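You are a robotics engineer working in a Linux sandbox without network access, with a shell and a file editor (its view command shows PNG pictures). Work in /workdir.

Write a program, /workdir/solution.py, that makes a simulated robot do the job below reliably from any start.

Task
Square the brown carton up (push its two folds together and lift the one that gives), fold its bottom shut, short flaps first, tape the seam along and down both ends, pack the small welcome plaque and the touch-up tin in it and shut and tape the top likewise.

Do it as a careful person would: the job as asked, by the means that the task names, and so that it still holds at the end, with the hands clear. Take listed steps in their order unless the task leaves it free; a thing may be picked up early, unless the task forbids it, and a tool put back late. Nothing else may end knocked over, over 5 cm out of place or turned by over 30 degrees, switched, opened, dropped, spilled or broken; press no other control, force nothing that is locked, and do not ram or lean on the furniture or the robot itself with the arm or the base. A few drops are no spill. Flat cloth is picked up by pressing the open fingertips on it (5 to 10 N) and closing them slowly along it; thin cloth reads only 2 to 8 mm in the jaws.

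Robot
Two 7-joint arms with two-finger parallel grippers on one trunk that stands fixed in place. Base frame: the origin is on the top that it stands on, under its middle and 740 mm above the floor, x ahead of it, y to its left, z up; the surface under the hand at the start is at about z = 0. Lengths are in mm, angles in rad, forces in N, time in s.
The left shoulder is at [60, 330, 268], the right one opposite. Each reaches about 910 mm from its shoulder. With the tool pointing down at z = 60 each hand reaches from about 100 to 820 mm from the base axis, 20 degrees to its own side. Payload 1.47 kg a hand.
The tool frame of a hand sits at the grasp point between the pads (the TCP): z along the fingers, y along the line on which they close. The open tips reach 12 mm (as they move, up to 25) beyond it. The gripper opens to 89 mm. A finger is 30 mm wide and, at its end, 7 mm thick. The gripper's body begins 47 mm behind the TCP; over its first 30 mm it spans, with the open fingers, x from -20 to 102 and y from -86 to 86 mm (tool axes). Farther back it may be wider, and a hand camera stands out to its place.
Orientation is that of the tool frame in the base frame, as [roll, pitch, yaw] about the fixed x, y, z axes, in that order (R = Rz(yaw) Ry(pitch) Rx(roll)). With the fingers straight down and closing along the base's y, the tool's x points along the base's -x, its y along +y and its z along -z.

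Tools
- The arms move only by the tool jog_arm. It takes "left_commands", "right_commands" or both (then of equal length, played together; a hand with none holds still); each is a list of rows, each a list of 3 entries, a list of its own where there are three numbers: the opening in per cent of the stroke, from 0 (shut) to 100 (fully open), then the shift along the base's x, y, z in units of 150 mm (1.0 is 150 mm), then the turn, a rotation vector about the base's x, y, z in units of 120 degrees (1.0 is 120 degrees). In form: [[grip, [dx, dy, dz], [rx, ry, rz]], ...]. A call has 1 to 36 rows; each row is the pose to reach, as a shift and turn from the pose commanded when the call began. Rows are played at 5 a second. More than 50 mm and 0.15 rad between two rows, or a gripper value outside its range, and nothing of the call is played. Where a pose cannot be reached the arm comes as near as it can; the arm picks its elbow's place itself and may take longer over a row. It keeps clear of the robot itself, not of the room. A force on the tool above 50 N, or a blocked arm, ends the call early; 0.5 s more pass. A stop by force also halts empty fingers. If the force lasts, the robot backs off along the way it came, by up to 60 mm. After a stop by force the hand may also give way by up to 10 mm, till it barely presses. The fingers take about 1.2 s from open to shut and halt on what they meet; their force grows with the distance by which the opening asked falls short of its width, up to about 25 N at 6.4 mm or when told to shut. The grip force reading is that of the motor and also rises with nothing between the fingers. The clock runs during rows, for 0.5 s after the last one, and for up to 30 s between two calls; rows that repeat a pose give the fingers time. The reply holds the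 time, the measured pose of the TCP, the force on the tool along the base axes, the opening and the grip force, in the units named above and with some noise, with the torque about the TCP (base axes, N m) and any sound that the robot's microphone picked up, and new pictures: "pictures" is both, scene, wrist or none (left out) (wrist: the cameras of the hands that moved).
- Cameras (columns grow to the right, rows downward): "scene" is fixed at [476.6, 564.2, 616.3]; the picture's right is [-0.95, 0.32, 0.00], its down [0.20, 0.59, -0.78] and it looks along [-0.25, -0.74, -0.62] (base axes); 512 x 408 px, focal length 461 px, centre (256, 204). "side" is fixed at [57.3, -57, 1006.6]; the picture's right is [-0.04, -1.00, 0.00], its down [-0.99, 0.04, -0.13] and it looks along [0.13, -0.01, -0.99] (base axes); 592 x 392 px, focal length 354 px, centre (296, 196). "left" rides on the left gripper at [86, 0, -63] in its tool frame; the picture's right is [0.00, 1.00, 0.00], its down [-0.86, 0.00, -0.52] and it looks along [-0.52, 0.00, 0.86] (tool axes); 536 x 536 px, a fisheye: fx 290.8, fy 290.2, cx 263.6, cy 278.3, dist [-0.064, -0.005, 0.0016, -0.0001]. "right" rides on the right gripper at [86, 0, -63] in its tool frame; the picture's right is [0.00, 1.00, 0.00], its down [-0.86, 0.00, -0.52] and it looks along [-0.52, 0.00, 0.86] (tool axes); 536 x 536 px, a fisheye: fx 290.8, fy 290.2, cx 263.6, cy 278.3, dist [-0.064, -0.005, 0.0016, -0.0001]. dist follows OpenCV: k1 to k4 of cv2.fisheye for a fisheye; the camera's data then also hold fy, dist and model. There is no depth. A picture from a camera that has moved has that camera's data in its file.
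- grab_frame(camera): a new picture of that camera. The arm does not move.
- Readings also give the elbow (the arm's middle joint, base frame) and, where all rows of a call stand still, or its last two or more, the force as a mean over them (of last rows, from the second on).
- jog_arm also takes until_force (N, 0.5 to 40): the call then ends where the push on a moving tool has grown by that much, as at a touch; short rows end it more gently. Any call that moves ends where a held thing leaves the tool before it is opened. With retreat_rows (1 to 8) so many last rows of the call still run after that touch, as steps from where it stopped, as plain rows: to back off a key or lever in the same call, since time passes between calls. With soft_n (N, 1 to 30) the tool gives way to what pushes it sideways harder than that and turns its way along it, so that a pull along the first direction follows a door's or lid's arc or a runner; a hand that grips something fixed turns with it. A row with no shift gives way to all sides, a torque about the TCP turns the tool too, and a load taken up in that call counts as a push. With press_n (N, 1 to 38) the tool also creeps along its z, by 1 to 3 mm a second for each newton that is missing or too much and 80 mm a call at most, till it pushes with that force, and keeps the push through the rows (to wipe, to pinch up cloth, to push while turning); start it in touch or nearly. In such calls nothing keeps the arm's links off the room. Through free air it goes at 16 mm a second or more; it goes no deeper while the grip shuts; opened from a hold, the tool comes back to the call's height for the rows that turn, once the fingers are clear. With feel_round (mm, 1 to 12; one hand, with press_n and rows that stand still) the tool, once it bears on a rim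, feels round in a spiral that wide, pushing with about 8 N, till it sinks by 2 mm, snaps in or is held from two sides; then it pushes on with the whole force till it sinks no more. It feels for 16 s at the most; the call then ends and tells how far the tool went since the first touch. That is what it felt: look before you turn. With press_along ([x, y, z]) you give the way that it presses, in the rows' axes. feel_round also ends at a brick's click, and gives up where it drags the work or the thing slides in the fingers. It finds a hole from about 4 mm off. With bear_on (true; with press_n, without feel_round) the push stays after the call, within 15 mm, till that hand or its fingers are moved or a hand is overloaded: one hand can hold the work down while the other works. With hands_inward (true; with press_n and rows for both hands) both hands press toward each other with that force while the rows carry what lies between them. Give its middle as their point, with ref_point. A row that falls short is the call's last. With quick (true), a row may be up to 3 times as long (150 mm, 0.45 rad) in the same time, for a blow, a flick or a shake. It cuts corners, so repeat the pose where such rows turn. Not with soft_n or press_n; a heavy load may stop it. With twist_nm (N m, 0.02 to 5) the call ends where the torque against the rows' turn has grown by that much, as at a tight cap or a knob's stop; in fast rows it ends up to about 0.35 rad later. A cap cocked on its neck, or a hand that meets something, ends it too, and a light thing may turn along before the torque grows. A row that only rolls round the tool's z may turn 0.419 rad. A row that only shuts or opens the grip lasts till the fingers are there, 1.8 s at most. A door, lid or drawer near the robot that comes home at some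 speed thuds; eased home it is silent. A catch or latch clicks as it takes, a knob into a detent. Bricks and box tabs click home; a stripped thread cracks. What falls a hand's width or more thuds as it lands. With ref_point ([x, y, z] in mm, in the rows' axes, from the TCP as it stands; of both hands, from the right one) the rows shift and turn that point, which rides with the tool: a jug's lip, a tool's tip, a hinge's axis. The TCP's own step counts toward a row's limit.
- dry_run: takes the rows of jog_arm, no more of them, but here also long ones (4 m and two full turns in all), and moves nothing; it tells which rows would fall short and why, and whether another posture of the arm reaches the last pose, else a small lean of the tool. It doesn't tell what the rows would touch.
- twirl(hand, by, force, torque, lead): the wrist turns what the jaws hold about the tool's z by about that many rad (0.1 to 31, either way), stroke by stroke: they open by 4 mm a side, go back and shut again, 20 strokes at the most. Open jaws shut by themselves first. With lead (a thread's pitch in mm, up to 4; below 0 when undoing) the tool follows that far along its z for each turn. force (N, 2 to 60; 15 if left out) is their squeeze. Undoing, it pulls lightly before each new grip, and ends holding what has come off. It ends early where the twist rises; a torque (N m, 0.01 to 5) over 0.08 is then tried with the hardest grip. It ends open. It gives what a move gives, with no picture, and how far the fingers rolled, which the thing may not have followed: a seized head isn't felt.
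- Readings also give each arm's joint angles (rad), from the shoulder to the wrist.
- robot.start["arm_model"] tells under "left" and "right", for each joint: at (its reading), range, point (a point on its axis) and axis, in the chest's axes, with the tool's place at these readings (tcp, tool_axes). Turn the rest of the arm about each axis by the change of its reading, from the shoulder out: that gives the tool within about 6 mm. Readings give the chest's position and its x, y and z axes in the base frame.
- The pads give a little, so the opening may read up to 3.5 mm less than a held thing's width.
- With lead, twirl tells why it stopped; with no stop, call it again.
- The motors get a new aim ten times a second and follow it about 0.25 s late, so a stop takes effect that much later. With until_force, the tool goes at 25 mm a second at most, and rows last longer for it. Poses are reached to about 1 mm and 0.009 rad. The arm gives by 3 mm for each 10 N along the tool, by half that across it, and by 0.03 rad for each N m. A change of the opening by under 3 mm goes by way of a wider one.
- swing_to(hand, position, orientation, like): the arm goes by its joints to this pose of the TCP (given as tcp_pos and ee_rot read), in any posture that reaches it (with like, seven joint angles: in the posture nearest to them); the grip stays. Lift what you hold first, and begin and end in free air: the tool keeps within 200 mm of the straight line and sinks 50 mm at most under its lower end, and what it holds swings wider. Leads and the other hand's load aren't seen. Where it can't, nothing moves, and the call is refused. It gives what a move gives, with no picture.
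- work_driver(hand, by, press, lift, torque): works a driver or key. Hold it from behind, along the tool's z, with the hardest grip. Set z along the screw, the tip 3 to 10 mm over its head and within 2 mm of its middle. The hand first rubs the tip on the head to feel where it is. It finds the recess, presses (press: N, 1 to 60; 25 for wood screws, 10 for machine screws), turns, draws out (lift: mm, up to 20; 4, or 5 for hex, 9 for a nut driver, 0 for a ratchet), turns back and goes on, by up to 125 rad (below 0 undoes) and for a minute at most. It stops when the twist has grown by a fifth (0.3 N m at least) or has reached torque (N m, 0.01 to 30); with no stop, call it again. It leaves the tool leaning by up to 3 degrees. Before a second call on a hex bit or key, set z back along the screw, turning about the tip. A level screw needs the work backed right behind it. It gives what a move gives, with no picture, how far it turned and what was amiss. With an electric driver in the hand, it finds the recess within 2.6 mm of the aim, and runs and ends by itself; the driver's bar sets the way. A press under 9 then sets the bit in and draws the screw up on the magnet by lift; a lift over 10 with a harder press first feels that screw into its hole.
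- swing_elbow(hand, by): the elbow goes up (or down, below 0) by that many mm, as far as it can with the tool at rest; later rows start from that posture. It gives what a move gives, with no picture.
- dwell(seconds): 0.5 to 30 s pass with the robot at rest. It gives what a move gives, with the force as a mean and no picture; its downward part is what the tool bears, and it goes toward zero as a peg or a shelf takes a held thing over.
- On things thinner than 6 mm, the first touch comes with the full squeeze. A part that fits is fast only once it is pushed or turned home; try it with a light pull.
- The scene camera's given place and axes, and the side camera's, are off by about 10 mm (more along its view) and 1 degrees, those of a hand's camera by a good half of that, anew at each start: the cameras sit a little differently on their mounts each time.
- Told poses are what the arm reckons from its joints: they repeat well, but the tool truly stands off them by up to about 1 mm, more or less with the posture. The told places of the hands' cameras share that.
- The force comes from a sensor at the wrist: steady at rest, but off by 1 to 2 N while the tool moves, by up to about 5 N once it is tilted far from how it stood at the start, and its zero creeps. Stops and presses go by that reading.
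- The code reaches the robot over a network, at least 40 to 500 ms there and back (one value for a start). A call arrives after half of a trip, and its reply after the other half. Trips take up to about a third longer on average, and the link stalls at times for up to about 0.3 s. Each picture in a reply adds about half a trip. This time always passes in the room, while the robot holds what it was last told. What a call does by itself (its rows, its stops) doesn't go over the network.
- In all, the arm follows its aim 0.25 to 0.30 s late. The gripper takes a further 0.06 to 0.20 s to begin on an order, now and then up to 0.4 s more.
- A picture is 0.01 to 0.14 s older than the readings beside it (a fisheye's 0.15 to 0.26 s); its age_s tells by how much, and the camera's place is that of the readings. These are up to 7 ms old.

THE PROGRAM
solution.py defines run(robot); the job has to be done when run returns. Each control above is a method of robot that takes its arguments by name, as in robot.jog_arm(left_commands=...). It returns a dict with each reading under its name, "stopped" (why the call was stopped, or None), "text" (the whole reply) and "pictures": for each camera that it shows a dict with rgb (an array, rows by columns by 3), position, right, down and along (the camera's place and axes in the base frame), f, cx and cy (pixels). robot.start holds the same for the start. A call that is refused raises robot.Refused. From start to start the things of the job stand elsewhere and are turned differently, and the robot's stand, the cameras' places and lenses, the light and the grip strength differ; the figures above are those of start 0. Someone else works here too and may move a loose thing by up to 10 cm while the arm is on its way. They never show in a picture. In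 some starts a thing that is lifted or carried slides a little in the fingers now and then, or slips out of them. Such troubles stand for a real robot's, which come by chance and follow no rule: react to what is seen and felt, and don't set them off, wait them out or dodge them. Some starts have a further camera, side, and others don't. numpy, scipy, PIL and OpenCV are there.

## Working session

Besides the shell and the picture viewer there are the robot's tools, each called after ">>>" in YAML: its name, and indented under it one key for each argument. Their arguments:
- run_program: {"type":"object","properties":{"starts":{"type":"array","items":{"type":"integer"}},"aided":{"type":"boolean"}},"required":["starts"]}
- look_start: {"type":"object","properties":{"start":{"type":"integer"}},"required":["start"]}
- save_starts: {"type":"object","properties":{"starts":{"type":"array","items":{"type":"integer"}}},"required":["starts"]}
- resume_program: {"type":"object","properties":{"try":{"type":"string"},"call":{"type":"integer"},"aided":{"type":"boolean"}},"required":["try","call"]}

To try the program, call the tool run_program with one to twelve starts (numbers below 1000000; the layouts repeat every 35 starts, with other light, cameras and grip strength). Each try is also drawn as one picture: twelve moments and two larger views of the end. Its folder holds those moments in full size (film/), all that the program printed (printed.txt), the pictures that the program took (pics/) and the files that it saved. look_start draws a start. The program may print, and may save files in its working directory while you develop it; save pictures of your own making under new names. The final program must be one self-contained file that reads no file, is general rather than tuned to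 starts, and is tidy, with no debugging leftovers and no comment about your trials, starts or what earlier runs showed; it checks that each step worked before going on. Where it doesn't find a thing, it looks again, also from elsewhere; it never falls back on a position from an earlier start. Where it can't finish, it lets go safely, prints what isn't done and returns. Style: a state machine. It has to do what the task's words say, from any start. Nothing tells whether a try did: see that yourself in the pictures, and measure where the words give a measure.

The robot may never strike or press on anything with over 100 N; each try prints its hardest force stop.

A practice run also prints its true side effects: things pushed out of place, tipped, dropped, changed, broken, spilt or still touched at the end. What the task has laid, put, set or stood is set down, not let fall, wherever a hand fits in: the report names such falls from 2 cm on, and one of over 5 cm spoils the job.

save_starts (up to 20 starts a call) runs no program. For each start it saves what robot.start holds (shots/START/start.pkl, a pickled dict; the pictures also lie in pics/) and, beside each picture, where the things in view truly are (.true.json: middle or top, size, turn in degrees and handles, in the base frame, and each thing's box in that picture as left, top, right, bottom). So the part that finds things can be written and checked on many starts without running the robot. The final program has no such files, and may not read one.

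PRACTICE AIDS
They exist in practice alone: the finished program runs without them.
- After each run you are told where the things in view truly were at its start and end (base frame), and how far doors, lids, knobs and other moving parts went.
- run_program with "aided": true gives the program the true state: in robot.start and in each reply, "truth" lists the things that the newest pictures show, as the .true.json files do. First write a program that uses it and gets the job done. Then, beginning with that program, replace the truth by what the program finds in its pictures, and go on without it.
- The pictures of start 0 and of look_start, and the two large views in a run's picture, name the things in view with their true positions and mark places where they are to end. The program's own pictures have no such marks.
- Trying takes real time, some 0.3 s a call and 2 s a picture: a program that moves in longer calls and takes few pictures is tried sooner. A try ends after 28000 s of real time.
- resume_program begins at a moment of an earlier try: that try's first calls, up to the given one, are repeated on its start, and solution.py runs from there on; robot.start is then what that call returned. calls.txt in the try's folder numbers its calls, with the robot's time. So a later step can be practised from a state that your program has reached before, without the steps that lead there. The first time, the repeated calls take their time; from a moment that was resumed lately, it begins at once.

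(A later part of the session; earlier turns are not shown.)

```bash
cd /workdir && ls && wc -l src/*.py && cat dev/b.sh && cat dev/full.py && cat dev/dbg.py
```

```text
__pycache__
dev
pics
runs
shots
solution.py
src
start0
  119 src/10_geometry.py
  263 src/20_arms.py
  193 src/30_rig.py
  193 src/40_view.py
  106 src/45_figures.py
   79 src/58_things.py
   93 src/60_square.py
   53 src/61_turn.py
  113 src/62_flaps.py
  146 src/64_tape.py
   38 src/66_pack.py
  411 src/80_job.py
 1807 total
#!/bin/bash
cd /workdir; cat src/[1-8]*.py dev/dbg.py "$@" > solution.py; python3 -m py_compile solution.py; date
def draw(v,figs):
    im=np.clip(np.exp(v.light)-6,0,255); im=(255*(im/255)**.7).astype(np.uint8).copy()
    for f in figs:
        W,n=f.outline(v); px=v.pixels(W@f.corners(f.values)); o,ok=find_edges(v,f.colour,px,n,4)
        for p,g in zip(px,ok&(abs(o)<2)): cv2.circle(im,tuple(np.round(p).astype(int).tolist()),1,(0,255,0) if g else (255,0,255),-1)
    return im
TRUE={PLAQUE:'small welcome plaque',TIN:'touch-up tin',GUN:'red tape gun'}
def seen(rig,name,f,views):
    r={'truth':list({t['name']:t for v in views for t in getattr(v,'truth',None) or []}.values())}; e=''
    try:
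        if name=='box': T=true_box(r)
        elif name==CARTON: K,_=true_K(r); T=Pose.flat(*K.at((0,85,0))[:2],K.yaw)
        else: t=thing(r,TRUE[name]); T=Pose.flat(*(t['handles'][0] if 'handles' in t else t['centre'])[:2],t['yaw'])
        e=f'err {(f.pose.p-T.p)[:2].round(1)} {0 if name==TIN else wrap(f.pose.yaw-T.yaw,180):.1f}' if f else f'true {T.p}'
    except Exception: pass
    log('SEE',name,*((f.values.round(0),f'match {f.match:.2f}/{f.seen}') if f else ['NONE']),len(views),e)
    cv2.imwrite(f'see_{rig.robot.n:03d}_{name[:4]}.jpg',np.hstack([draw(v,[f] if f else []) for v in views[-2:]])[...,::-1])
_picture=Rig.picture
def picture(s,camera):
    v=_picture(s,camera); v.truth=s.robot.last.get('truth'); p=dict(s.robot.last['pictures'][camera]); p['rgb']=cv2.imencode('.png',np.asarray(p['rgb'],np.uint8))[1]
    pickle.dump((camera,p,v.mount.copy(),v.balls,v.truth,{h:(s.pose(h).p,s.pose(h).R) for h in HANDS}),open(f'view_{s.robot.n:03d}.pkl','wb')); return v
Rig.picture=picture
def run(robot):
    import traceback
    try: Job(Spy(robot)).run()
    except Exception: print(traceback.format_exc()[-900:]); log(traceback.format_exc())

# ---- development only
import time as _time, pickle, warnings; warnings.simplefilter('ignore')
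np.set_printoptions(precision=2,suppress=True,linewidth=200)
_LOG=open('log.txt','w')
def log(*a):
    print(*a,file=_LOG,flush=True)
def thing(r,name):
    for t in r.get('truth',[]):
        if t['name']==name: return t
def ang(r):
    o={}
    for t in r.get('truth',[]):
        if 'now' in t: o[''.join(w[0] for w in t['name'].split()[2:]).replace('bf','B').replace('tf','T')]=t['now']
    w=[o.pop(k) if k!='bw' else 180-o.pop(k) for k in ('lw','rw','bw') if k in o]
    try:
        K,_=true_K(r); e=Rotation.from_matrix(K.R).as_euler('YXZ'.lower(),degrees=True); ks=f" K{[round(v) for v in K.p]} p{e[0]:.0f} r{e[1]:.0f} y{e[2]:.0f}"
    except Exception: ks=''
    return (f'W={w[0]:.0f} ' if w else '')+' '.join(f'{k}={v:.0f}' for k,v in sorted(o.items(),key=lambda kv:kv[0][1:]+kv[0]) if abs(v)>2.5)+ks
class Spy:
    def __init__(s,robot): s._r=robot; s.start=robot.start; s.Refused=robot.Refused; s.n=0; s.last=robot.start
    def __getattr__(s,name):
        def f(**kw):
            s.n+=1
            try: r=getattr(s._r,name)(**kw)
            except s.Refused as e:
                log(s.n,name,'REFUSED',e,'##',kw.get('hand'),kw.get('like')); s.n-=1; raise
            s.last=r
            if 'clock' not in r or 'left_tcp_pos' not in r: log(s.n,name,kw.get('camera',''),'' if name=='grab_frame' else r['text'][:200]); return r
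            hs=[h for h in HANDS if h+'_commands' in kw or kw.get('hand')==h or norm(vec(*r[h+'_force']))>7] or HANDS
            ex=[l for l in r['text'].split('\n') if not l.startswith(('left_','right_','chest','clock','stops so','truth')) and 'joints allow' not in l and 'picture' not in l]
            ex=' !! '+' | '.join(ex).replace('out of reach, approached as far as the arm can','OOR').replace(' (1 is at the shoulder)','').replace('the force on the tool changed by as much as was asked; the commanded pose now lies on the row\'s line, as far along as the tool got','touch') if ex else ''
            log(s.n,name[:5],r['clock'],*[f"{h[0].upper()}{[round(v) for v in r[h+'_tcp_pos']]} F{[round(v,1) for v in r.get(h+'_mean force',r[h+'_force'])]} w{r[h+'_gripper_width']:.0f}".replace(', ',',') for h in hs],ang(r).replace(', ',','),ex,'##',*[r[h+'_joint angles'] for h in hs],*[r[h+'_wrist_torque'] for h in hs])
            return r
        return f
def flat_carton(rig):
    c=thing(rig.reply,'brown carton')
    if c: return Pose.flat(*c['centre'][:2],c['yaw']+90)
    c=thing(rig.reply,'brown carton inside'); return Pose.flat(*c['top'][:2],c['yaw']+90)@Pose((45,0,0))
def dump(rig):
    for t in rig.reply.get('truth',[]):
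        if 'carton' in t['name'] and 'leaflet' not in t['name']: log('   ##',{k:v for k,v in t.items() if k not in('box','moves','shut_open')})
def true_K(r):
    """carton frame (x bottom->top, y to left wall, z front->back) at the middle of the tube, and wall angle"""
    th=90
    for n,f in (('left wall',lambda a:a),('right wall',lambda a:a),('back wall',lambda a:180-a)):
        t=thing(r,'brown carton '+n)
        if t: th=f(t['now'])
    e=vec(0,-cosd(th),sind(th)); n=vec(0,sind(th),cosd(th))
    W={'front':(-85*e-2*Z,-Y,50.5),'back':(85*e+2*Z,Y,50.5),'left':(120*Y+2*n,-e,46.5),'right':(-120*Y-2*n,e,46.5)}
    P=[];D=[]
    for k,(c,ax,h) in W.items():
        t=thing(r,'brown carton'+('' if k=='front' else f' {k} wall'))
        if t:
            P.append((c,t['centre']))
            if 'axis' in t: D.append((-X,t['axis']))
        for end,s in (('top',1),('bottom',-1)):
            t=thing(r,f'brown carton {k} {end} flap')
            if t: P.append((c+s*h*X,t['pivot'])); D.append((s*ax,t['axis']))
    a,b=np.array([p[0] for p in P]),np.array([p[1] for p in P])
    A=np.vstack([a-a.mean(0)]+[60*np.array(d[0]) for d in D]); Bv=np.vstack([b-b.mean(0)]+[60*np.array(d[1]) for d in D])
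    R=Rotation.align_vectors(Bv,A)[0].as_matrix()
    return Pose(b.mean(0)-R@a.mean(0),R),th
def true_box(r):
    K,th=true_K(r); y=K.R[:,1]*np.sign(K.R[1,1])
    return Pose.flat(K.p[0],K.p[1],np.degrees(np.arctan2(-y[0],y[1])),K.p[2])
def true_thing(rig,name):
    for cam in (None,'side','scene','left','right'):
        if cam: rig.robot.grab_frame(camera=cam); rig.rest()
        t=thing(rig.reply,name)
        if t: return Pose.flat(*(t['handles'][0] if 'handles' in t else t['centre'])[:2],t['yaw'],t['centre'][2])
```

```bash
cd /workdir && cat src/80_job.py
```

```text
# ---------------------------------------------------------------- the job

def surroundings(side, width=690):
    """What the arms keep out of at this bench: its shelves, walls and rack, and the leaflet's stand.
    side 1: the robot faces the wall; -1: it has the wall behind it. width: how far off the rack is."""
    bench = Pose() if side > 0 else Pose.flat(295, 0, 180)
    fixed = [((455, -900, 375), (900, 10, 620)), ((465, -900, 920), (900, 150, 1200)),
             ((700, -900, 0), (900, 900, 1200)), ((-900, -900, 0), (170, -width, 1200)),
             ((-900, -1200, 0), (900, -830, 1200))]
    stand, end = (Block((0, -480, 0), (200, y, 305), bench @ Pose(x * X, turn(Y, 29.5)))
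                  for x, y in ((348, 75), (440, 165)))
    return {("room", side): [Block(*corners, bench) for corners in fixed] + [stand], ("doubtful", side): [end]}


def viewpoints(hand):
    """Poses from which a hand looks over the table, the most telling first."""
    side, back, ahead = SIDE[hand], axes((sind(10), 0, -cosd(10)), X), axes(-Z, -X)
    return [Pose((260, 150 * side, 400), from_end(hand, 22)), Pose((250, 230 * side, 340), back),
            Pose((330, 200 * side, 330), ahead), Pose((250, 460 * side, 330), back),
            Pose((200, 110 * side, 380), back), Pose((330, 400 * side, 330), ahead)]


# For each side that the robot may face: where things are out of the way and easy to take.
PARKING = {1: {PLAQUE: [(460, 305), (540, 305), (600, 305)], TIN: [(400, 212), (400, 300)], GUN: [(60, -565, 8)]},
           -1: {PLAQUE: [(-255, -280), (-285, -280)], TIN: [(-165, -200)], GUN: [(320, 195, 135)]}}
TURNS = {PLAQUE: (0, 180), TIN: range(0, 360, 45), GUN: [0]}
GRASPS = {PLAQUE: [from_above(4, yaw, offset, lean) for offset in (0, 35, -35, 60, -60) for lean in (0, 20, -20)
                   for yaw in TURNS[PLAQUE]],
          TIN: [from_above(22, yaw, 0, lean) for lean in (0, 20, -20) for yaw in TURNS[TIN]],
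          GUN: [from_above(12, yaw, 40, lean) for lean in (0, -20, 15) for yaw in (0, 180)]}
BENCH_PLACE, TAPING_PLACE = Pose.flat(BENCH, 0), Pose.flat(205, -35, -2)
# The angles of the flaps (left, right, far, near) at each stage.
OPEN, SHORT_HALF, SHORT_IN = (0, 0, 0, 0), (42, 42, 0, 0), (84, 84, 0, 0)
AJAR, SHUT = (86, 86, 42, 42), (90, 90, 90, 90)


def alike(name, *poses):
    """The poses in which a thing lies just as it does in one of these."""
    return [pose @ Pose.flat(0, 0, yaw) for pose in poses for yaw in TURNS[name]]


def distance(name, pose, blocks):
    """How far a thing in this pose stays from the blocks."""
    return min([(block.distance(pose.at(HULL[name][:, :3])) - HULL[name][:, 3]).min() for block in blocks] + [np.inf])


class Job:
    """The state machine. Each state looks, acts, checks and gives the next state."""

    ATTEMPTS = 6

    def __init__(self, robot):
        self.rig = Rig(robot)
        self.lying = {}         # where the loose things were last seen
        self.held = {}          # for each hand, what it holds and how
        self.side = self.box = self.doubted = self.gun_home = self.taper = None
        self.retry = None       # the state that follows trouble
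        self.end = "bottom"
        self.to_do = ["square the carton up", "fold the bottom shut", "tape the bottom", "pack the plaque",
                      "pack the tin", "fold the top shut", "tape the top"]
        self.entered = []

    def run(self):
        state = self.survey
        while state:
            if self.attempts(state) >= self.ATTEMPTS:
                return self.give_up()
            log("STATE", state.__name__)  # DEV
            self.entered.append((state, self.end))
            self.retry = state
            try:
                state = state()
            except (Trouble, self.rig.robot.Refused) as trouble:
                print(f"{state.__name__} ({self.end}): {trouble}")
                log("TROUBLE", trouble)  # DEV
                self.back_off()
                state = self.retry
        print("The carton is packed and taped.")

    def attempts(self, state):
        return self.entered.count((state, self.end))

    def done(self, task):
        self.to_do = [other for other in self.to_do if other != task]

    def back_off(self):
        """Takes both hands off the work."""
        rig = self.rig
        for hand in HANDS:
            if hand in self.held and not holds(rig, hand, self.held[hand][0]):
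                self.lying.pop(self.held.pop(hand)[0], None)
                rig.load[hand] = np.zeros((0, 4))
            if hand not in self.held and 1.5 < rig.width(hand) < 10:
                rig.set_grip(hand, 20)
            if rig.aim[hand].p[2] < 260:
                rig.shift(hand, 15 * Z - 25 * rig.aim[hand].R[:, 2], step=10)
                rig.shift(hand, min(130, 290 - rig.aim[hand].p[2]) * Z, until_force=15)

    def give_up(self):
        for hand, (name, _) in list(self.held.items()):
            try:
                self.put(hand, self.gun_home if name == GUN else self.lying[name])
            except (Trouble, self.rig.robot.Refused) as trouble:
                print(f"The {name} could not be put down: {trouble}")
        print("Not done: " + ", ".join(self.to_do or ["put the tape gun back"]))

    # ------------------------------------------------------------ looking

    def looks(self, first=0):
        """Ever more views, from one viewpoint after another."""
        views = []
        for poses in list(zip(*map(viewpoints, HANDS)))[first:]:
            try:
                views = views + self.rig.look_from({hand: pose for hand, pose in zip(HANDS, poses) if hand not in self.held})
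            except NoWay:
                continue
            yield views

    def spot(self, name, views):
        """Looks for a loose thing in these views and notes where it lies."""
        taken = [block for other in (PLAQUE, GUN) if other != name for block in self.rig.blocks.get(other, [])]
        figure = (name in self.lying and recognise(name, self.lying[name], views)) or find(name, views, taken)
        seen(self.rig, name, figure, views)  # DEV
        if figure:
            self.note(name, figure.pose)
        return figure

    def note(self, name, pose):
        self.lying[name] = pose
        self.rig.blocks[name] = [Block(*corners, pose) for corners in OUTLINE[name]]

    def locate(self, name):
        need(any(self.spot(name, views) for views in self.looks()), f"the {name} is not to be seen")
        return self.lying[name]

    def still_there(self, name, *hands):
        figure = recognise(name, self.lying[name], self.rig.look(*hands))
        return figure and self.lying[name].gap(figure.pose)[0] < 8

    def locate_carton(self, figure_of, shapes):
        """Fits the opened carton in each of these shapes, the likeliest first: where it is expected,
        then farther from there. Gives the shape that it has, and the views."""
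        for views in self.looks():
            for offsets in ([(0, 0)], [(x, y) for x in (-70, 0, 70) for y in (-70, 0, 70)]):
                figures = [figure_of(self.box.shifted((x, y, 0)), shape) for shape in shapes for x, y in offsets]
                for figure in figures:
                    fit([figure], views, (30, 18, 10, 6, 4))
                figure = max(figures, key=lambda one: one.match + 0.02 * (one is figures[0]))
                seen(self.rig, "box", figure, views)  # DEV
                if shows(figure, 40):
                    self.box = figure.pose.shifted(self.box.p[2] * Z)
                    self.rig.blocks[CARTON] = [Block(*bounds(figure.build(*figure.values[3:])), figure.pose)]
                    return figure.values[3:], views
        raise Trouble("the carton does not look as it should")

    def locate_box(self, *shapes):
        shape, views = self.locate_carton(box_figure, shapes)
        return shape[1:], views

    def box_to(self, place, *shapes, slack=25):
        """Finds the standing carton and, if it is too far from the place, slides it there. Gives its flaps."""
        goal = place.shifted(self.box.p[2] * Z)
        for _ in range(3):
            flaps, _ = self.locate_box(*shapes)
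            if np.dot(self.box.gap(goal), (1, 120)) < slack:
                return flaps
            slide_carton(self.rig, self.box, goal, LID + 8 + 80 * cosd(flaps.min()))
            self.box = goal
        raise Trouble("the carton does not follow the hands")

    # ------------------------------------------------------------ handling loose things

    @property
    def packer(self):
        return LEFT if self.side > 0 else RIGHT

    def take(self, hand, name, grasps):
        """Picks a thing up with the first of these grasps that can be reached."""
        rig = self.rig
        rig.set_grip(hand, opening(name, 25))
        for _ in range(3):
            pose = self.lying.get(name) or self.locate(name)
            self.make_way(hand, pose)
            grasp = grasps[rig.travel(hand, *[descent(pose @ one) for one in grasps], ignore=[name])]
            if not self.spot(name, rig.look(hand)):
                self.locate(name)
            elif pose.gap(self.lying[name])[0] < 12:
                break
        else:
            raise Trouble(f"the {name} is not where it was seen")
        pose = min(alike(name, self.lying[name]), key=lambda one: one.gap(pose)[1])
        grip_thing(rig, hand, name, pose @ grasp)
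        self.held[hand] = name, grasp
        if name == GUN:
            self.gun_home = self.gun_home or pose
            self.taper = Taper(rig) if grasp is GUN_GRASP else None
        lift_thing(rig, hand, name, grasp)

    def make_way(self, hand, pose):
        """The other hand withdraws if this one has to work on its side or under it."""
        if SIDE[hand] * pose.p[1] < -60 or pose.gap(self.rig.aim[OTHER[hand]])[0] < 220:
            self.rig.travel(OTHER[hand], [viewpoints(OTHER[hand])[3]])

    def put(self, hand, *places):
        name, grasp = self.held[hand]
        self.make_way(hand, places[0])
        self.note(name, put_down(self.rig, hand, name, self.taper.grasp if grasp is GUN_GRASP and self.taper else grasp,
                                 alike(name, *places)))
        del self.held[hand]

    def bring(self, name, *places):
        """Puts a thing at one of these places, with the hand that has it or else the one on whose side it belongs."""
        hand = next((hand for hand, (thing, _) in self.held.items() if thing == name), None)
        if not hand:
            hand = OTHER[self.packer] if name == GUN else self.packer
            pose = self.lying.get(name) or self.locate(name)
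            grasps = list(itertools.islice((
                grasp for grasp in GRASPS[name] if self.rig.reaches(hand, descent(pose @ grasp), [name])
                and any(self.rig.reaches(hand, descent(goal @ grasp), [name]) for goal in alike(name, *places))), 8))
            if not grasps:
                self.rig.blocks.pop(("doubtful", self.side), None)
                raise NoWay(f"the {hand} hand cannot move the {name}")
            self.take(hand, name, grasps)
        self.put(hand, *places)

    def park(self, name):
        others = [block for other in (PLAQUE, TIN) if other != name for block in self.rig.blocks.get(other, [])]
        places = [Pose.flat(*place) for place in PARKING[self.side][name]]
        self.bring(name, *[place for place in places if distance(name, place, others) > 15] or places)

    def fetch(self, hand, name, grasps):
        """Gets a thing into the hand with one of these grasps, by way of its parking place if need be."""
        if hand in self.held and self.held[hand][1] in grasps:
            return
        if not self.held:
            with contextlib.suppress(NoWay):
                return self.take(hand, name, grasps)
        self.park(name)
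        self.take(hand, name, grasps)

    def within(self, name):
        """Where a loose thing lies in the carton's frame, if it lies inside."""
        place = self.box.inverse().at((self.lying.get(name) or self.locate(name)).p)
        return place if not self.held and (np.abs(place[:2]) < (85, 120)).all() else None

    def pack(self, name, x):
        self.locate_box(OPEN)
        if self.within(name) is None:
            self.fetch(self.packer, name, GRASPS[name][:len(TURNS[name])])
            if not set_inside(self.rig, self.packer, name, self.box, self.held[self.packer][1], x):
                self.park(name)
                raise Trouble(f"the {name} does not get down to the carton's floor")
            del self.held[self.packer]
            self.lying[name] = self.box @ Pose(x * X)
        self.rig.blocks.pop(name, None)
        self.done(f"pack the {name}")

    # ------------------------------------------------------------ the states

    def survey(self):
        """Finds the things, and from them how the hands' cameras truly sit."""
        rig = self.rig
        rig.blocks = {**surroundings(1), **surroundings(-1), "unseen": [Block((-900, -900, 0), (900, 900, 60))]}
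        rig.set_grips(100, 100)
        for views in self.looks():
            if len(views) < 6:
                continue
            for pose in search(Figure(BROWN, flat_parts), views, LOOKS[CARTON][2], [], 1):
                fit([Figure(BROWN, flat_parts, pose)], views, mounts=rig.mounts.values())
            figures = {name: self.spot(name, views) for name in LOOKS}
            if all(figures.values()):
                fit(figures.values(), views, mounts=rig.mounts.values())
                self.side = facing(figures[CARTON].pose)
                gun_reach = np.abs(figures[GUN].pose.at(HULL[GUN][:, :3])[:, 1]) + HULL[GUN][:, 3]
                rig.blocks = surroundings(self.side, max(690, gun_reach[1] + 115, gun_reach.max() + 60))
                for name, figure in figures.items():
                    self.note(name, figure.pose)
                    seen(rig, name, figure, views)  # DEV
                return self.clear_bench
        raise Trouble("not to be seen: " + ", ".join(name for name in LOOKS if name not in self.lying))

    def clear_bench(self):
        """Moves the loose things out of the room that the carton and the hands need."""
        flat = self.lying[CARTON]
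        needed = [Block((-160, -330, 0), (160, 165, 50), pose) for pose in (flat, squaring_place(flat))]
        needed.append(Block((110, -450, 0), (345, 450, 50)))
        for name, blocks in ((PLAQUE, needed), (TIN, needed), (GUN, [Block((235, -400, 0), (345, 0, 50))])):
            if distance(name, self.lying.get(name) or self.locate(name), blocks) < 0:
                self.park(name)
        return self.centre_carton

    def centre_carton(self):
        for _ in range(4):
            flat = self.locate(CARTON)
            way, angle = flat.gap(squaring_place(flat))
            if way < 8 and angle < 0.055:
                return self.square_carton
            drag_flat(self.rig, flat, squaring_place(flat), self.check_flat)
            self.note(CARTON, squaring_place(flat))
        raise Trouble("the flat carton does not follow the hands")

    def check_flat(self):
        """Makes sure from close by that the flat carton still lies there; if it did after all, not again."""
        flat = self.lying[CARTON]
        if not self.doubted or self.doubted.gap(flat)[0] > 4:
            self.doubted = flat
            need(self.still_there(CARTON, *HANDS), "the carton has been moved")

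    def square_carton(self):
        flat, self.retry = self.lying[CARTON], self.centre_carton
        square_up(self.rig, flat, (1.5, 0, -1.5)[self.attempts(self.square_carton) % 3], self.check_flat)
        self.box = Pose.flat(*flat.p[:2], wrap(flat.yaw, 180), 89)
        self.rig.blocks[CARTON] = [Block((-137, -160, -89), (137, 160, 89), self.box)]
        return self.stand_bottom_up

    def stand_bottom_up(self):
        (angle,), _ = self.locate_carton(lambda tube, shape: Figure(BROWN, tube_parts, tube, shape, [10]), [[90]])
        need(abs(angle - 90) < 35, "the carton has not stayed open")
        stand_carton(self.rig, self.box, self.side)
        self.done("square the carton up")
        self.expect_box(BENCH_PLACE.shifted(ON_FLAPS * Z))
        return self.fold_short

    def expect_box(self, box):
        self.box, self.rig.blocks[CARTON] = box, carton_block(box)

    def fold_short(self):
        self.box_to(BENCH_PLACE, OPEN, SHORT_HALF, SHORT_IN)
        fold_short_flaps(self.rig, self.box, 150 if self.end == "bottom" else 138)
        return self.fold_long

    def fold_long(self):
        flaps = self.box_to(BENCH_PLACE, SHORT_IN, (0, 84, 0, 0), (84, 0, 0, 0), AJAR, slack=35)
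        if flaps[:2].min() < 30:
            return self.fold_short
        if flaps[2:].min() < 25:
            fold_long_flaps(self.rig, self.box, flaps[2])
        return self.tack

    def tack(self):
        if self.held:
            self.park(GUN)
        if self.box_to(TAPING_PLACE, AJAR, SHUT, slack=15)[2:].min() < 15:
            return self.fold_long
        self.done(f"fold the {self.end} shut")
        self.fetch(RIGHT, GUN, [GUN_GRASP])
        self.taper.tack(self.box)
        return self.tape

    def tape(self):
        self.retry = self.tape_again
        _, views = self.locate_box(SHUT, AJAR)
        log("tack share", tape_share(self.box, views, range(-60, -25, 8), [LID]))  # DEV
        if tape_share(self.box, views, range(-60, -25, 8), [LID]) < 0.4:
            return self.tack
        self.fetch(RIGHT, GUN, [GUN_GRASP])
        self.taper.strip(self.box)
        return self.return_gun

    def tape_again(self):
        if self.held:
            self.park(GUN)
        self.box_to(TAPING_PLACE, SHUT, AJAR, slack=15)
        return self.tape

    def return_gun(self):
        if self.end == "bottom" and self.side > 0:
            self.park(GUN)
            return self.inspect_tape
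        try:
            self.bring(GUN, self.gun_home)
        except NoWay:
            self.park(GUN)
            self.bring(GUN, self.gun_home)
        self.gun_home = None
        return self.inspect_tape

    def inspect_tape(self):
        _, views = self.locate_box(SHUT)
        shares = [tape_share(self.box, views, range(-115, 116, 10), [LID])]
        shares += [tape_share(self.box, views, [y], LID - np.arange(10, 41, 6)) for y in (124, -124)]
        log("tape shares", shares)  # DEV
        if shares[0] < 0.85 or min(shares) < 0.6:
            return self.tape_again
        self.done(f"tape the {self.end}")
        return self.turn_upright if self.end == "bottom" else None

    def turn_upright(self):
        self.box_to(BENCH_PLACE, SHUT, slack=15)
        flip_carton(self.rig, self.box)
        self.expect_box(BENCH_PLACE.shifted(LID * Z))
        self.end = "top"
        return self.pack_plaque

    def pack_plaque(self):
        self.pack(PLAQUE, 0)
        return self.make_room

    def make_room(self):
        beyond = self.within(PLAQUE)[0] > 5
        push_plaque_aside(self.rig, self.packer, self.box @ Pose.flat(0, 0, 180 * beyond))
        self.lying[PLAQUE] = self.box @ Pose((55 if beyond else -55) * X)
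        return self.pack_tin

    def pack_tin(self):
        self.pack(TIN, -5 * np.sign(self.box.inverse().at(self.lying[PLAQUE].p)[0]))
        return self.fold_short


def run(robot):
    Job(robot).run()
```

```bash
cd /workdir && dev/b.sh dev/full.py
```

```text
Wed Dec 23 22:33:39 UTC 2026
```

>>> run_program:
  starts: [1074,1075,1076,1077,1078,1079,1080,1081,1082,1083,1084,1101]
  aided: true

```text
start 1074: the program ran to its end; ended at 914 s after 472 calls; force stops 0; side effects: none; picture: runs/055_start1074/film.png
truly, at the start (base frame, mm): brown carton middle [137.0, -57.0, 2.0], turned -97.0 degrees; small welcome plaque middle [255.0, 215.0, 10.0], turned -131.0 degrees; brown carton inside top [93.0, -52.0, 89.0], turned -97.0 degrees; touch-up tin middle [93.0, 135.0, 23.0], turned -60.0 degrees; carton leaflet middle [507.0, -150.0, 133.0], turned -108.0 degrees; brown carton left top flap middle [231.0, -33.0, 9.0], turned to 0.0 degrees (shut 90.0, open 0.0); brown carton front top flap middle [231.0, -68.0, 2.0], turned to 0.0 degrees (shut 90.0, open 0.0); brown carton left wall middle [142.0, -22.0, 9.0], turned to 2.0 degrees (shut 90.0, open 0.0); brown carton back top flap middle [211.0, -237.0, 12.0], turned to 0.0 degrees (shut 90.0, open 0.0); brown carton back wall middle [118.0, -226.0, 12.0], turned to 178.0 degrees (shut 90.0, open 0.0); brown carton left bottom flap middle [52.0, -12.0, 9.0], turned to 0.0 degrees (shut 90.0, open 0.0); brown carton front bottom flap middle [44.0, -46.0, 2.0], turned to 0.0 degrees (shut 90.0, open 0.0); brown carton back bottom flap middle [24.0, -215.0, 12.0], turned to 0.0 degrees (shut 90.0, open 0.0)
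truly, at the end (base frame, mm): brown carton middle [292.0, -41.0, 52.0], turned -92.0 degrees; small welcome plaque middle [151.0, -28.0, 17.0], turned 89.0 degrees; brown carton inside top [206.0, -38.0, 8.0], turned -92.0 degrees; touch-up tin middle [209.0, -48.0, 27.0], turned -16.0 degrees; brown carton right top flap middle [202.0, -116.0, 99.0], turned to 89.9 degrees (shut 90.0, open 0.0); brown carton front top flap middle [249.0, -39.0, 103.0], turned to 89.9 degrees (shut 90.0, open 0.0); brown carton left top flap middle [209.0, 41.0, 99.0], turned to 89.9 degrees (shut 90.0, open 0.0); brown carton back top flap middle [162.0, -36.0, 103.0], turned to 90.2 degrees (shut 90.0, open 0.0); brown carton right wall middle [201.0, -159.0, 52.0], turned to 90.0 degrees (shut 90.0, open 0.0); brown carton left wall middle [210.0, 84.0, 52.0], turned to 89.9 degrees (shut 90.0, open 0.0); brown carton back wall middle [119.0, -34.0, 52.0], turned to 90.0 degrees (shut 90.0, open 0.0); carton leaflet middle [507.0, -150.0, 133.0], turned -108.0 degrees; brown carton front bottom flap middle [249.0, -39.0, 2.0], turned to 90.0 degrees (shut 90.0, open 0.0); brown carton left bottom flap middle [209.0, 41.0, 5.0], turned to 89.8 degrees (shut 90.0, open 0.0); brown carton back bottom flap middle [162.0, -36.0, 2.0], turned to 90.0 degrees (shut 90.0, open 0.0)
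truly, parts that move: brown carton left top flap turns from 90 (shut) to 0 (open) degrees: 0 at the start, 0 to 135.4 on the way, 89.9 at the end; brown carton front top flap turns from 90 (shut) to 0 (open) degrees: 0 at the start, -0.1 to 90.3 on the way, 89.9 at the end; brown carton left wall turns from 90 (shut) to 0 (open) degrees: 2 at the start, 2 to 108.9 on the way, 89.9 at the end; brown carton back top flap turns from 90 (shut) to 0 (open) degrees: 0 at the start, 0 to 90.3 on the way, 90.2 at the end; brown carton back wall turns from 90 (shut) to 0 (open) degrees: 178 at the start, 71.1 to 178 on the way, 90 at the end; brown carton left bottom flap turns from 90 (shut) to 0 (open) degrees: 0 at the start, 0 to 146.5 on the way, 89.8 at the end; brown carton front bottom flap turns from 90 (shut) to 0 (open) degrees: 0 at the start, -1.5 to 90.3 on the way, 90 at the end; brown carton back bottom flap turns from 90 (shut) to 0 (open) degrees: 0 at the start, -1.6 to 90.3 on the way, 90 at the end
The carton is packed and taped.

start 1075: the program ran to its end; ended at 909 s after 480 calls; force stops 0; side effects: none; picture: runs/055_start1075/film.png
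truly, at the start (base frame, mm): brown carton middle [167.0, -135.0, 2.0], turned -106.0 degrees; small welcome plaque middle [328.0, 112.0, 10.0], turned -125.0 degrees; brown carton inside top [124.0, -123.0, 89.0], turned -106.0 degrees; touch-up tin middle [161.0, 166.0, 23.0], turned -173.0 degrees; carton leaflet middle [502.0, -255.0, 133.0], turned -79.0 degrees; brown carton back top flap middle [210.0, -324.0, 12.0], turned to 0.0 degrees (shut 90.0, open 0.0); brown carton front top flap middle [257.0, -161.0, 2.0], turned to 0.0 degrees (shut 90.0, open 0.0); brown carton left top flap middle [263.0, -126.0, 9.0], turned to 0.0 degrees (shut 90.0, open 0.0); red tape gun middle [178.0, -544.0, 29.0], turned 22.0 degrees; brown carton back wall middle [120.0, -299.0, 12.0], turned to 178.0 degrees (shut 90.0, open 0.0); brown carton left wall middle [176.0, -101.0, 9.0], turned to 2.0 degrees (shut 90.0, open 0.0)
truly, at the end (base frame, mm): brown carton middle [292.0, -41.0, 52.0], turned -92.0 degrees; small welcome plaque middle [151.0, -25.0, 17.0], turned 88.0 degrees; brown carton inside top [205.0, -37.0, 8.0], turned -92.0 degrees; touch-up tin middle [210.0, -47.0, 27.0], turned -171.0 degrees; brown carton right top flap middle [202.0, -116.0, 99.0], turned to 90.0 degrees (shut 90.0, open 0.0); brown carton front top flap middle [248.0, -39.0, 103.0], turned to 89.9 degrees (shut 90.0, open 0.0); brown carton left top flap middle [208.0, 42.0, 99.0], turned to 90.0 degrees (shut 90.0, open 0.0); brown carton back top flap middle [161.0, -35.0, 103.0], turned to 90.3 degrees (shut 90.0, open 0.0); brown carton right wall middle [200.0, -159.0, 52.0], turned to 90.1 degrees (shut 90.0, open 0.0); brown carton left wall middle [210.0, 85.0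, 52.0], turned to 90.1 degrees (shut 90.0, open 0.0); brown carton back wall middle [118.0, -33.0, 52.0], turned to 89.9 degrees (shut 90.0, open 0.0); carton leaflet middle [502.0, -255.0, 133.0], turned -79.0 degrees; brown carton left bottom flap middle [208.0, 42.0, 5.0], turned to 89.8 degrees (shut 90.0, open 0.0); brown carton front bottom flap middle [248.0, -39.0, 2.0], turned to 90.0 degrees (shut 90.0, open 0.0); brown carton back bottom flap middle [161.0, -35.0, 2.0], turned to 90.0 degrees (shut 90.0, open 0.0)
truly, parts that move: brown carton back top flap turns from 90 (shut) to 0 (open) degrees: 0 at the start, 0 to 90.3 on the way, 90.3 at the end; brown carton front top flap turns from 90 (shut) to 0 (open) degrees: 0 at the start, -0.4 to 90.3 on the way, 89.9 at the end; brown carton left top flap turns from 90 (shut) to 0 (open) degrees: 0 at the start, -0.1 to 133 on the way, 90 at the end; brown carton back wall turns from 90 (shut) to 0 (open) degrees: 178 at the start, 71.4 to 178 on the way, 89.9 at the end; brown carton left wall turns from 90 (shut) to 0 (open) degrees: 2 at the start, 2 to 108.6 on the way, 90.1 at the end; brown carton left bottom flap turns from 90 (shut) to 0 (open) degrees: 0 at the start, 0 to 142.6 on the way, 89.8 at the end; brown carton front bottom flap turns from 90 (shut) to 0 (open) degrees: 0 at the start, -1.5 to 90.3 on the way, 90 at the end; brown carton back bottom flap turns from 90 (shut) to 0 (open) degrees: 0 at the start, -1.9 to 90.3 on the way, 90 at the end
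clear_bench (bottom): the fingers do not get round the tin
The carton is packed and taped.

start 1076: the program ran to its end; ended at 851 s after 421 calls; force stops 0; side effects: none; picture: runs/055_start1076/film.png
truly, at the start (base frame, mm): brown carton middle [162.0, -36.0, 2.0], turned -107.0 degrees; small welcome plaque middle [323.0, 339.0, 10.0], turned 109.0 degrees; brown carton inside top [119.0, -23.0, 89.0], turned -107.0 degrees; touch-up tin middle [169.0, 210.0, 23.0], turned 101.0 degrees; carton leaflet middle [552.0, -96.0, 133.0], turned -73.0 degrees; brown carton left top flap middle [258.0, -29.0, 9.0], turned to 0.0 degrees (shut 90.0, open 0.0); brown carton front top flap middle [251.0, -63.0, 2.0], turned to 0.0 degrees (shut 90.0, open 0.0); brown carton left wall middle [172.0, -2.0, 9.0], turned to 2.0 degrees (shut 90.0, open 0.0); brown carton back top flap middle [201.0, -226.0, 12.0], turned to 0.0 degrees (shut 90.0, open 0.0); brown carton left bottom flap middle [86.0, 24.0, 9.0], turned to 0.0 degrees (shut 90.0, open 0.0); brown carton back wall middle [112.0, -198.0, 12.0], turned to 178.0 degrees (shut 90.0, open 0.0)
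truly, at the end (base frame, mm): brown carton middle [120.0, -35.0, 137.0], turned -92.0 degrees; small welcome plaque middle [458.0, 305.0, 10.0], turned 180.0 degrees; brown carton inside top [206.0, -37.0, 181.0], turned -92.0 degrees; touch-up tin middle [401.0, 212.0, 23.0], turned 147.0 degrees; brown carton right bottom flap middle [204.0, -116.0, 183.0], turned to 89.9 degrees (shut 90.0, open 0.0); brown carton back bottom flap middle [250.0, -38.0, 187.0], turned to 89.9 degrees (shut 90.0, open 0.0); brown carton left bottom flap middle [209.0, 42.0, 183.0], turned to 89.9 degrees (shut 90.0, open 0.0); brown carton front bottom flap middle [163.0, -36.0, 187.0], turned to 90.2 degrees (shut 90.0, open 0.0); brown carton right wall middle [203.0, -159.0, 137.0], turned to 90.1 degrees (shut 90.0, open 0.0); brown carton left wall middle [210.0, 85.0, 137.0], turned to 90.1 degrees (shut 90.0, open 0.0); brown carton back wall middle [293.0, -40.0, 137.0], turned to 89.9 degrees (shut 90.0, open 0.0); brown carton right top flap middle [203.0, -159.0, 47.0], turned to 0.0 degrees (shut 90.0, open 0.0); brown carton left top flap middle [210.0, 85.0, 47.0], turned to -0.0 degrees (shut 90.0, open 0.0); brown carton back top flap middle [293.0, -40.0, 43.0], turned to 0.8 degrees (shut 90.0, open 0.0); red tape gun middle [186.0, -328.0, 87.0], turned -84.0 degrees; brown carton front top flap middle [120.0, -35.0, 43.0], turned to 0.5 degrees (shut 90.0, open 0.0)
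truly, parts that move: brown carton left top flap turns from 90 (shut) to 0 (open) degrees: 0 at the start, 0 to 0 on the way, -0 at the end; brown carton front top flap turns from 90 (shut) to 0 (open) degrees: 0 at the start, -0.2 to 2.4 on the way, 0.5 at the end; brown carton left wall turns from 90 (shut) to 0 (open) degrees: 2 at the start, 2 to 109 on the way, 90.1 at the end; brown carton back top flap turns from 90 (shut) to 0 (open) degrees: 0 at the start, -0.1 to 1.7 on the way, 0.8 at the end; brown carton left bottom flap turns from 90 (shut) to 0 (open) degrees: 0 at the start, 0 to 145.2 on the way, 89.9 at the end; brown carton back wall turns from 90 (shut) to 0 (open) degrees: 178 at the start, 71 to 178 on the way, 89.9 at the end; brown carton front bottom flap turns from 90 (shut) to 0 (open) degrees: 0 at the start, -1.5 to 90.3 on the way, 90.2 at the end; brown carton back bottom flap turns from 90 (shut) to 0 (open) degrees: 0 at the start, -2.2 to 90.3 on the way, 89.9 at the end
tape (bottom): the roller does not meet the carton
tape (bottom): the tape gun is not to be seen
tape (bottom): the tape gun is not to be seen
tape (bottom): the tape gun is not to be seen
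tape (bottom): the tape gun is not to be seen
tape (bottom): the tape gun is not to be seen
Not done: tape the bottom, pack the plaque, pack the tin, fold the top shut, tape the top

start 1077: the program ran to its end; ended at 1230 s after 580 calls; force stops 0; side effects: none; picture: runs/055_start1077/film.png
truly, at the start (base frame, mm): brown carton middle [154.0, 76.0, 2.0], turned 83.0 degrees; small welcome plaque middle [20.0, -111.0, 10.0], turned 7.0 degrees; brown carton inside top [198.0, 71.0, 89.0], turned 83.0 degrees; touch-up tin middle [173.0, -157.0, 23.0], turned 7.0 degrees; brown carton back bottom flap middle [268.0, 233.0, 12.0], turned to 0.0 degrees (shut 90.0, open 0.0); brown carton front bottom flap middle [247.0, 64.0, 2.0], turned to 0.0 degrees (shut 90.0, open 0.0); brown carton left bottom flap middle [239.0, 30.0, 9.0], turned to 0.0 degrees (shut 90.0, open 0.0); brown carton back wall middle [175.0, 245.0, 12.0], turned to 178.0 degrees (shut 90.0, open 0.0); brown carton left wall middle [150.0, 41.0, 9.0], turned to 2.0 degrees (shut 90.0, open 0.0); brown carton back top flap middle [82.0, 256.0, 12.0], turned to 0.0 degrees (shut 90.0, open 0.0); brown carton front top flap middle [61.0, 88.0, 2.0], turned to 0.0 degrees (shut 90.0, open 0.0)
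truly, at the end (base frame, mm): brown carton middle [118.0, -33.0, 52.0], turned 88.0 degrees; small welcome plaque middle [150.0, -45.0, 17.0], turned 89.0 degrees; brown carton inside top [205.0, -36.0, 8.0], turned 88.0 degrees; touch-up tin middle [210.0, -29.0, 27.0], turned -174.0 degrees; brown carton left top flap middle [202.0, -115.0, 99.0], turned to 89.9 degrees (shut 90.0, open 0.0); brown carton back top flap middle [248.0, -38.0, 103.0], turned to 90.0 degrees (shut 90.0, open 0.0); brown carton right top flap middle [207.0, 42.0, 99.0], turned to 89.9 degrees (shut 90.0, open 0.0); brown carton front top flap middle [161.0, -35.0, 103.0], turned to 90.1 degrees (shut 90.0, open 0.0); brown carton left wall middle [200.0, -158.0, 52.0], turned to 90.1 degrees (shut 90.0, open 0.0); brown carton right wall middle [209.0, 85.0, 52.0], turned to 90.1 degrees (shut 90.0, open 0.0); brown carton back wall middle [291.0, -40.0, 52.0], turned to 89.9 degrees (shut 90.0, open 0.0); brown carton left bottom flap middle [202.0, -115.0, 5.0], turned to 89.8 degrees (shut 90.0, open 0.0); brown carton back bottom flap middle [248.0, -38.0, 2.0], turned to 90.0 degrees (shut 90.0, open 0.0); brown carton front bottom flap middle [161.0, -35.0, 2.0], turned to 90.0 degrees (shut 90.0, open 0.0)
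truly, parts that move: brown carton back bottom flap turns from 90 (shut) to 0 (open) degrees: 0 at the start, -1.5 to 90.3 on the way, 90 at the end; brown carton front bottom flap turns from 90 (shut) to 0 (open) degrees: 0 at the start, -1.5 to 90.3 on the way, 90 at the end; brown carton left bottom flap turns from 90 (shut) to 0 (open) degrees: 0 at the start, 0 to 144.9 on the way, 89.8 at the end; brown carton back wall turns from 90 (shut) to 0 (open) degrees: 178 at the start, 70.5 to 178 on the way, 89.9 at the end; brown carton left wall turns from 90 (shut) to 0 (open) degrees: 2 at the start, 2 to 109.5 on the way, 90.1 at the end; brown carton back top flap turns from 90 (shut) to 0 (open) degrees: 0 at the start, -0.4 to 90.3 on the way, 90 at the end; brown carton front top flap turns from 90 (shut) to 0 (open) degrees: 0 at the start, 0 to 90.3 on the way, 90.1 at the end; brown carton left top flap turns from 90 (shut) to 0 (open) degrees: 0 at the start, 0 to 135.1 on the way, 89.9 at the end
The carton is packed and taped.

start 1078: the program ran to its end; ended at 991 s after 456 calls; force stops 0; side effects: none; picture: runs/055_start1078/film.png
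truly, at the start (base frame, mm): brown carton middle [147.0, -72.0, 2.0], turned -80.0 degrees; small welcome plaque middle [320.0, 178.0, 10.0], turned 148.0 degrees; brown carton inside top [103.0, -80.0, 89.0], turned -80.0 degrees; touch-up tin middle [70.0, 218.0, 23.0], turned 166.0 degrees; carton leaflet middle [481.0, -139.0, 133.0], turned -80.0 degrees; brown carton back top flap middle [270.0, -223.0, 12.0], turned to 0.0 degrees (shut 90.0, open 0.0); brown carton front top flap middle [239.0, -55.0, 2.0], turned to 0.0 degrees (shut 90.0, open 0.0); brown carton left top flap middle [229.0, -22.0, 9.0], turned to 0.0 degrees (shut 90.0, open 0.0); brown carton back wall middle [177.0, -239.0, 12.0], turned to 178.0 degrees (shut 90.0, open 0.0); brown carton left wall middle [140.0, -38.0, 9.0], turned to 2.0 degrees (shut 90.0, open 0.0); brown carton back bottom flap middle [85.0, -256.0, 12.0], turned to 0.0 degrees (shut 90.0, open 0.0); brown carton front bottom flap middle [54.0, -89.0, 2.0], turned to 0.0 degrees (shut 90.0, open 0.0); brown carton left bottom flap middle [52.0, -54.0, 9.0], turned to 0.0 degrees (shut 90.0, open 0.0)
truly, at the end (base frame, mm): brown carton middle [292.0, -42.0, 52.0], turned -92.0 degrees; small welcome plaque middle [151.0, -32.0, 17.0], turned 88.0 degrees; brown carton inside top [205.0, -39.0, 8.0], turned -92.0 degrees; touch-up tin middle [210.0, -49.0, 27.0], turned -103.0 degrees; brown carton right top flap middle [203.0, -118.0, 99.0], turned to 89.8 degrees (shut 90.0, open 0.0); brown carton front top flap middle [249.0, -41.0, 103.0], turned to 89.8 degrees (shut 90.0, open 0.0); brown carton left top flap middle [208.0, 40.0, 99.0], turned to 89.8 degrees (shut 90.0, open 0.0); brown carton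 back top flap middle [162.0, -37.0, 103.0], turned to 90.1 degrees (shut 90.0, open 0.0); brown carton right wall middle [201.0, -161.0, 52.0], turned to 90.0 degrees (shut 90.0, open 0.0); brown carton left wall middle [210.0, 83.0, 52.0], turned to 90.0 degrees (shut 90.0, open 0.0); carton leaflet middle [483.0, -139.0, 133.0], turned -80.0 degrees; brown carton back wall middle [119.0, -36.0, 52.0], turned to 90.0 degrees (shut 90.0, open 0.0); brown carton left bottom flap middle [208.0, 40.0, 5.0], turned to 89.8 degrees (shut 90.0, open 0.0); brown carton front bottom flap middle [249.0, -41.0, 2.0], turned to 90.0 degrees (shut 90.0, open 0.0); brown carton back bottom flap middle [162.0, -37.0, 2.0], turned to 90.0 degrees (shut 90.0, open 0.0)
truly, parts that move: brown carton back top flap turns from 90 (shut) to 0 (open) degrees: 0 at the start, -0.1 to 90.3 on the way, 90.1 at the end; brown carton front top flap turns from 90 (shut) to 0 (open) degrees: 0 at the start, -1.5 to 90.3 on the way, 89.8 at the end; brown carton left top flap turns from 90 (shut) to 0 (open) degrees: 0 at the start, 0 to 133.9 on the way, 89.8 at the end; brown carton back wall turns from 90 (shut) to 0 (open) degrees: 178 at the start, 70.7 to 178 on the way, 90 at the end; brown carton left wall turns from 90 (shut) to 0 (open) degrees: 2 at the start, 2 to 109.3 on the way, 90 at the end; brown carton back bottom flap turns from 90 (shut) to 0 (open) degrees: 0 at the start, -1.4 to 90.3 on the way, 90 at the end; brown carton front bottom flap turns from 90 (shut) to 0 (open) degrees: 0 at the start, -1.5 to 90.3 on the way, 90 at the end; brown carton left bottom flap turns from 90 (shut) to 0 (open) degrees: 0 at the start, 0 to 139.7 on the way, 89.8 at the end
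The carton is packed and taped.

start 1079: the program ran to its end; ended at 942 s after 457 calls; force stops 0; side effects: none; picture: runs/055_start1079/film.png
truly, at the start (base frame, mm): brown carton middle [137.0, -136.0, 2.0], turned -80.0 degrees; small welcome plaque middle [266.0, 213.0, 10.0], turned -73.0 degrees; brown carton inside top [93.0, -144.0, 89.0], turned -80.0 degrees; touch-up tin middle [142.0, 72.0, 23.0], turned 90.0 degrees; carton leaflet middle [524.0, -184.0, 133.0], turned -87.0 degrees; brown carton back top flap middle [260.0, -286.0, 12.0], turned to 0.0 degrees (shut 90.0, open 0.0); brown carton back wall middle [168.0, -303.0, 12.0], turned to 178.0 degrees (shut 90.0, open 0.0); brown carton left top flap middle [219.0, -85.0, 9.0], turned to 0.0 degrees (shut 90.0, open 0.0); brown carton front top flap middle [230.0, -119.0, 2.0], turned to 0.0 degrees (shut 90.0, open 0.0); brown carton back bottom flap middle [76.0, -320.0, 12.0], turned to 0.0 degrees (shut 90.0, open 0.0); red tape gun middle [155.0, -577.0, 29.0], turned 8.0 degrees; brown carton left wall middle [131.0, -102.0, 9.0], turned to 2.0 degrees (shut 90.0, open 0.0)
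truly, at the end (base frame, mm): brown carton middle [291.0, -43.0, 52.0], turned -92.0 degrees; small welcome plaque middle [150.0, -29.0, 17.0], turned -92.0 degrees; brown carton inside top [205.0, -39.0, 8.0], turned -92.0 degrees; touch-up tin middle [208.0, -49.0, 27.0], turned 88.0 degrees; brown carton right top flap middle [202.0, -118.0, 99.0], turned to 90.0 degrees (shut 90.0, open 0.0); brown carton front top flap middle [248.0, -41.0, 103.0], turned to 89.9 degrees (shut 90.0, open 0.0); brown carton left top flap middle [207.0, 39.0, 99.0], turned to 90.0 degrees (shut 90.0, open 0.0); brown carton back top flap middle [161.0, -37.0, 103.0], turned to 90.3 degrees (shut 90.0, open 0.0); brown carton right wall middle [200.0, -161.0, 52.0], turned to 90.0 degrees (shut 90.0, open 0.0); brown carton left wall middle [209.0, 82.0, 52.0], turned to 90.0 degrees (shut 90.0, open 0.0); brown carton back wall middle [118.0, -36.0, 52.0], turned to 90.0 degrees (shut 90.0, open 0.0); carton leaflet middle [524.0, -184.0, 133.0], turned -87.0 degrees; brown carton front bottom flap middle [248.0, -41.0, 2.0], turned to 90.0 degrees (shut 90.0, open 0.0); brown carton left bottom flap middle [207.0, 39.0, 5.0], turned to 89.8 degrees (shut 90.0, open 0.0); brown carton back bottom flap middle [161.0, -37.0, 2.0], turned to 90.0 degrees (shut 90.0, open 0.0)
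truly, parts that move: brown carton back top flap turns from 90 (shut) to 0 (open) degrees: 0 at the start, -0.1 to 90.3 on the way, 90.3 at the end; brown carton back wall turns from 90 (shut) to 0 (open) degrees: 178 at the start, 70.8 to 178 on the way, 90 at the end; brown carton left top flap turns from 90 (shut) to 0 (open) degrees: 0 at the start, 0 to 135.2 on the way, 90 at the end; brown carton front top flap turns from 90 (shut) to 0 (open) degrees: 0 at the start, 0 to 90.3 on the way, 89.9 at the end; brown carton back bottom flap turns from 90 (shut) to 0 (open) degrees: 0 at the start, -2.2 to 90.3 on the way, 90 at the end; brown carton left wall turns from 90 (shut) to 0 (open) degrees: 2 at the start, 2 to 109.2 on the way, 90 at the end; brown carton left bottom flap turns from 90 (shut) to 0 (open) degrees: 0 at the start, 0 to 138.2 on the way, 89.8 at the end; brown carton front bottom flap turns from 90 (shut) to 0 (open) degrees: 0 at the start, -1.5 to 90.3 on the way, 90 at the end
The carton is packed and taped.

start 1080: the program ran to its end; ended at 946 s after 480 calls; force stops 0; side effects: none; picture: runs/055_start1080/film.png
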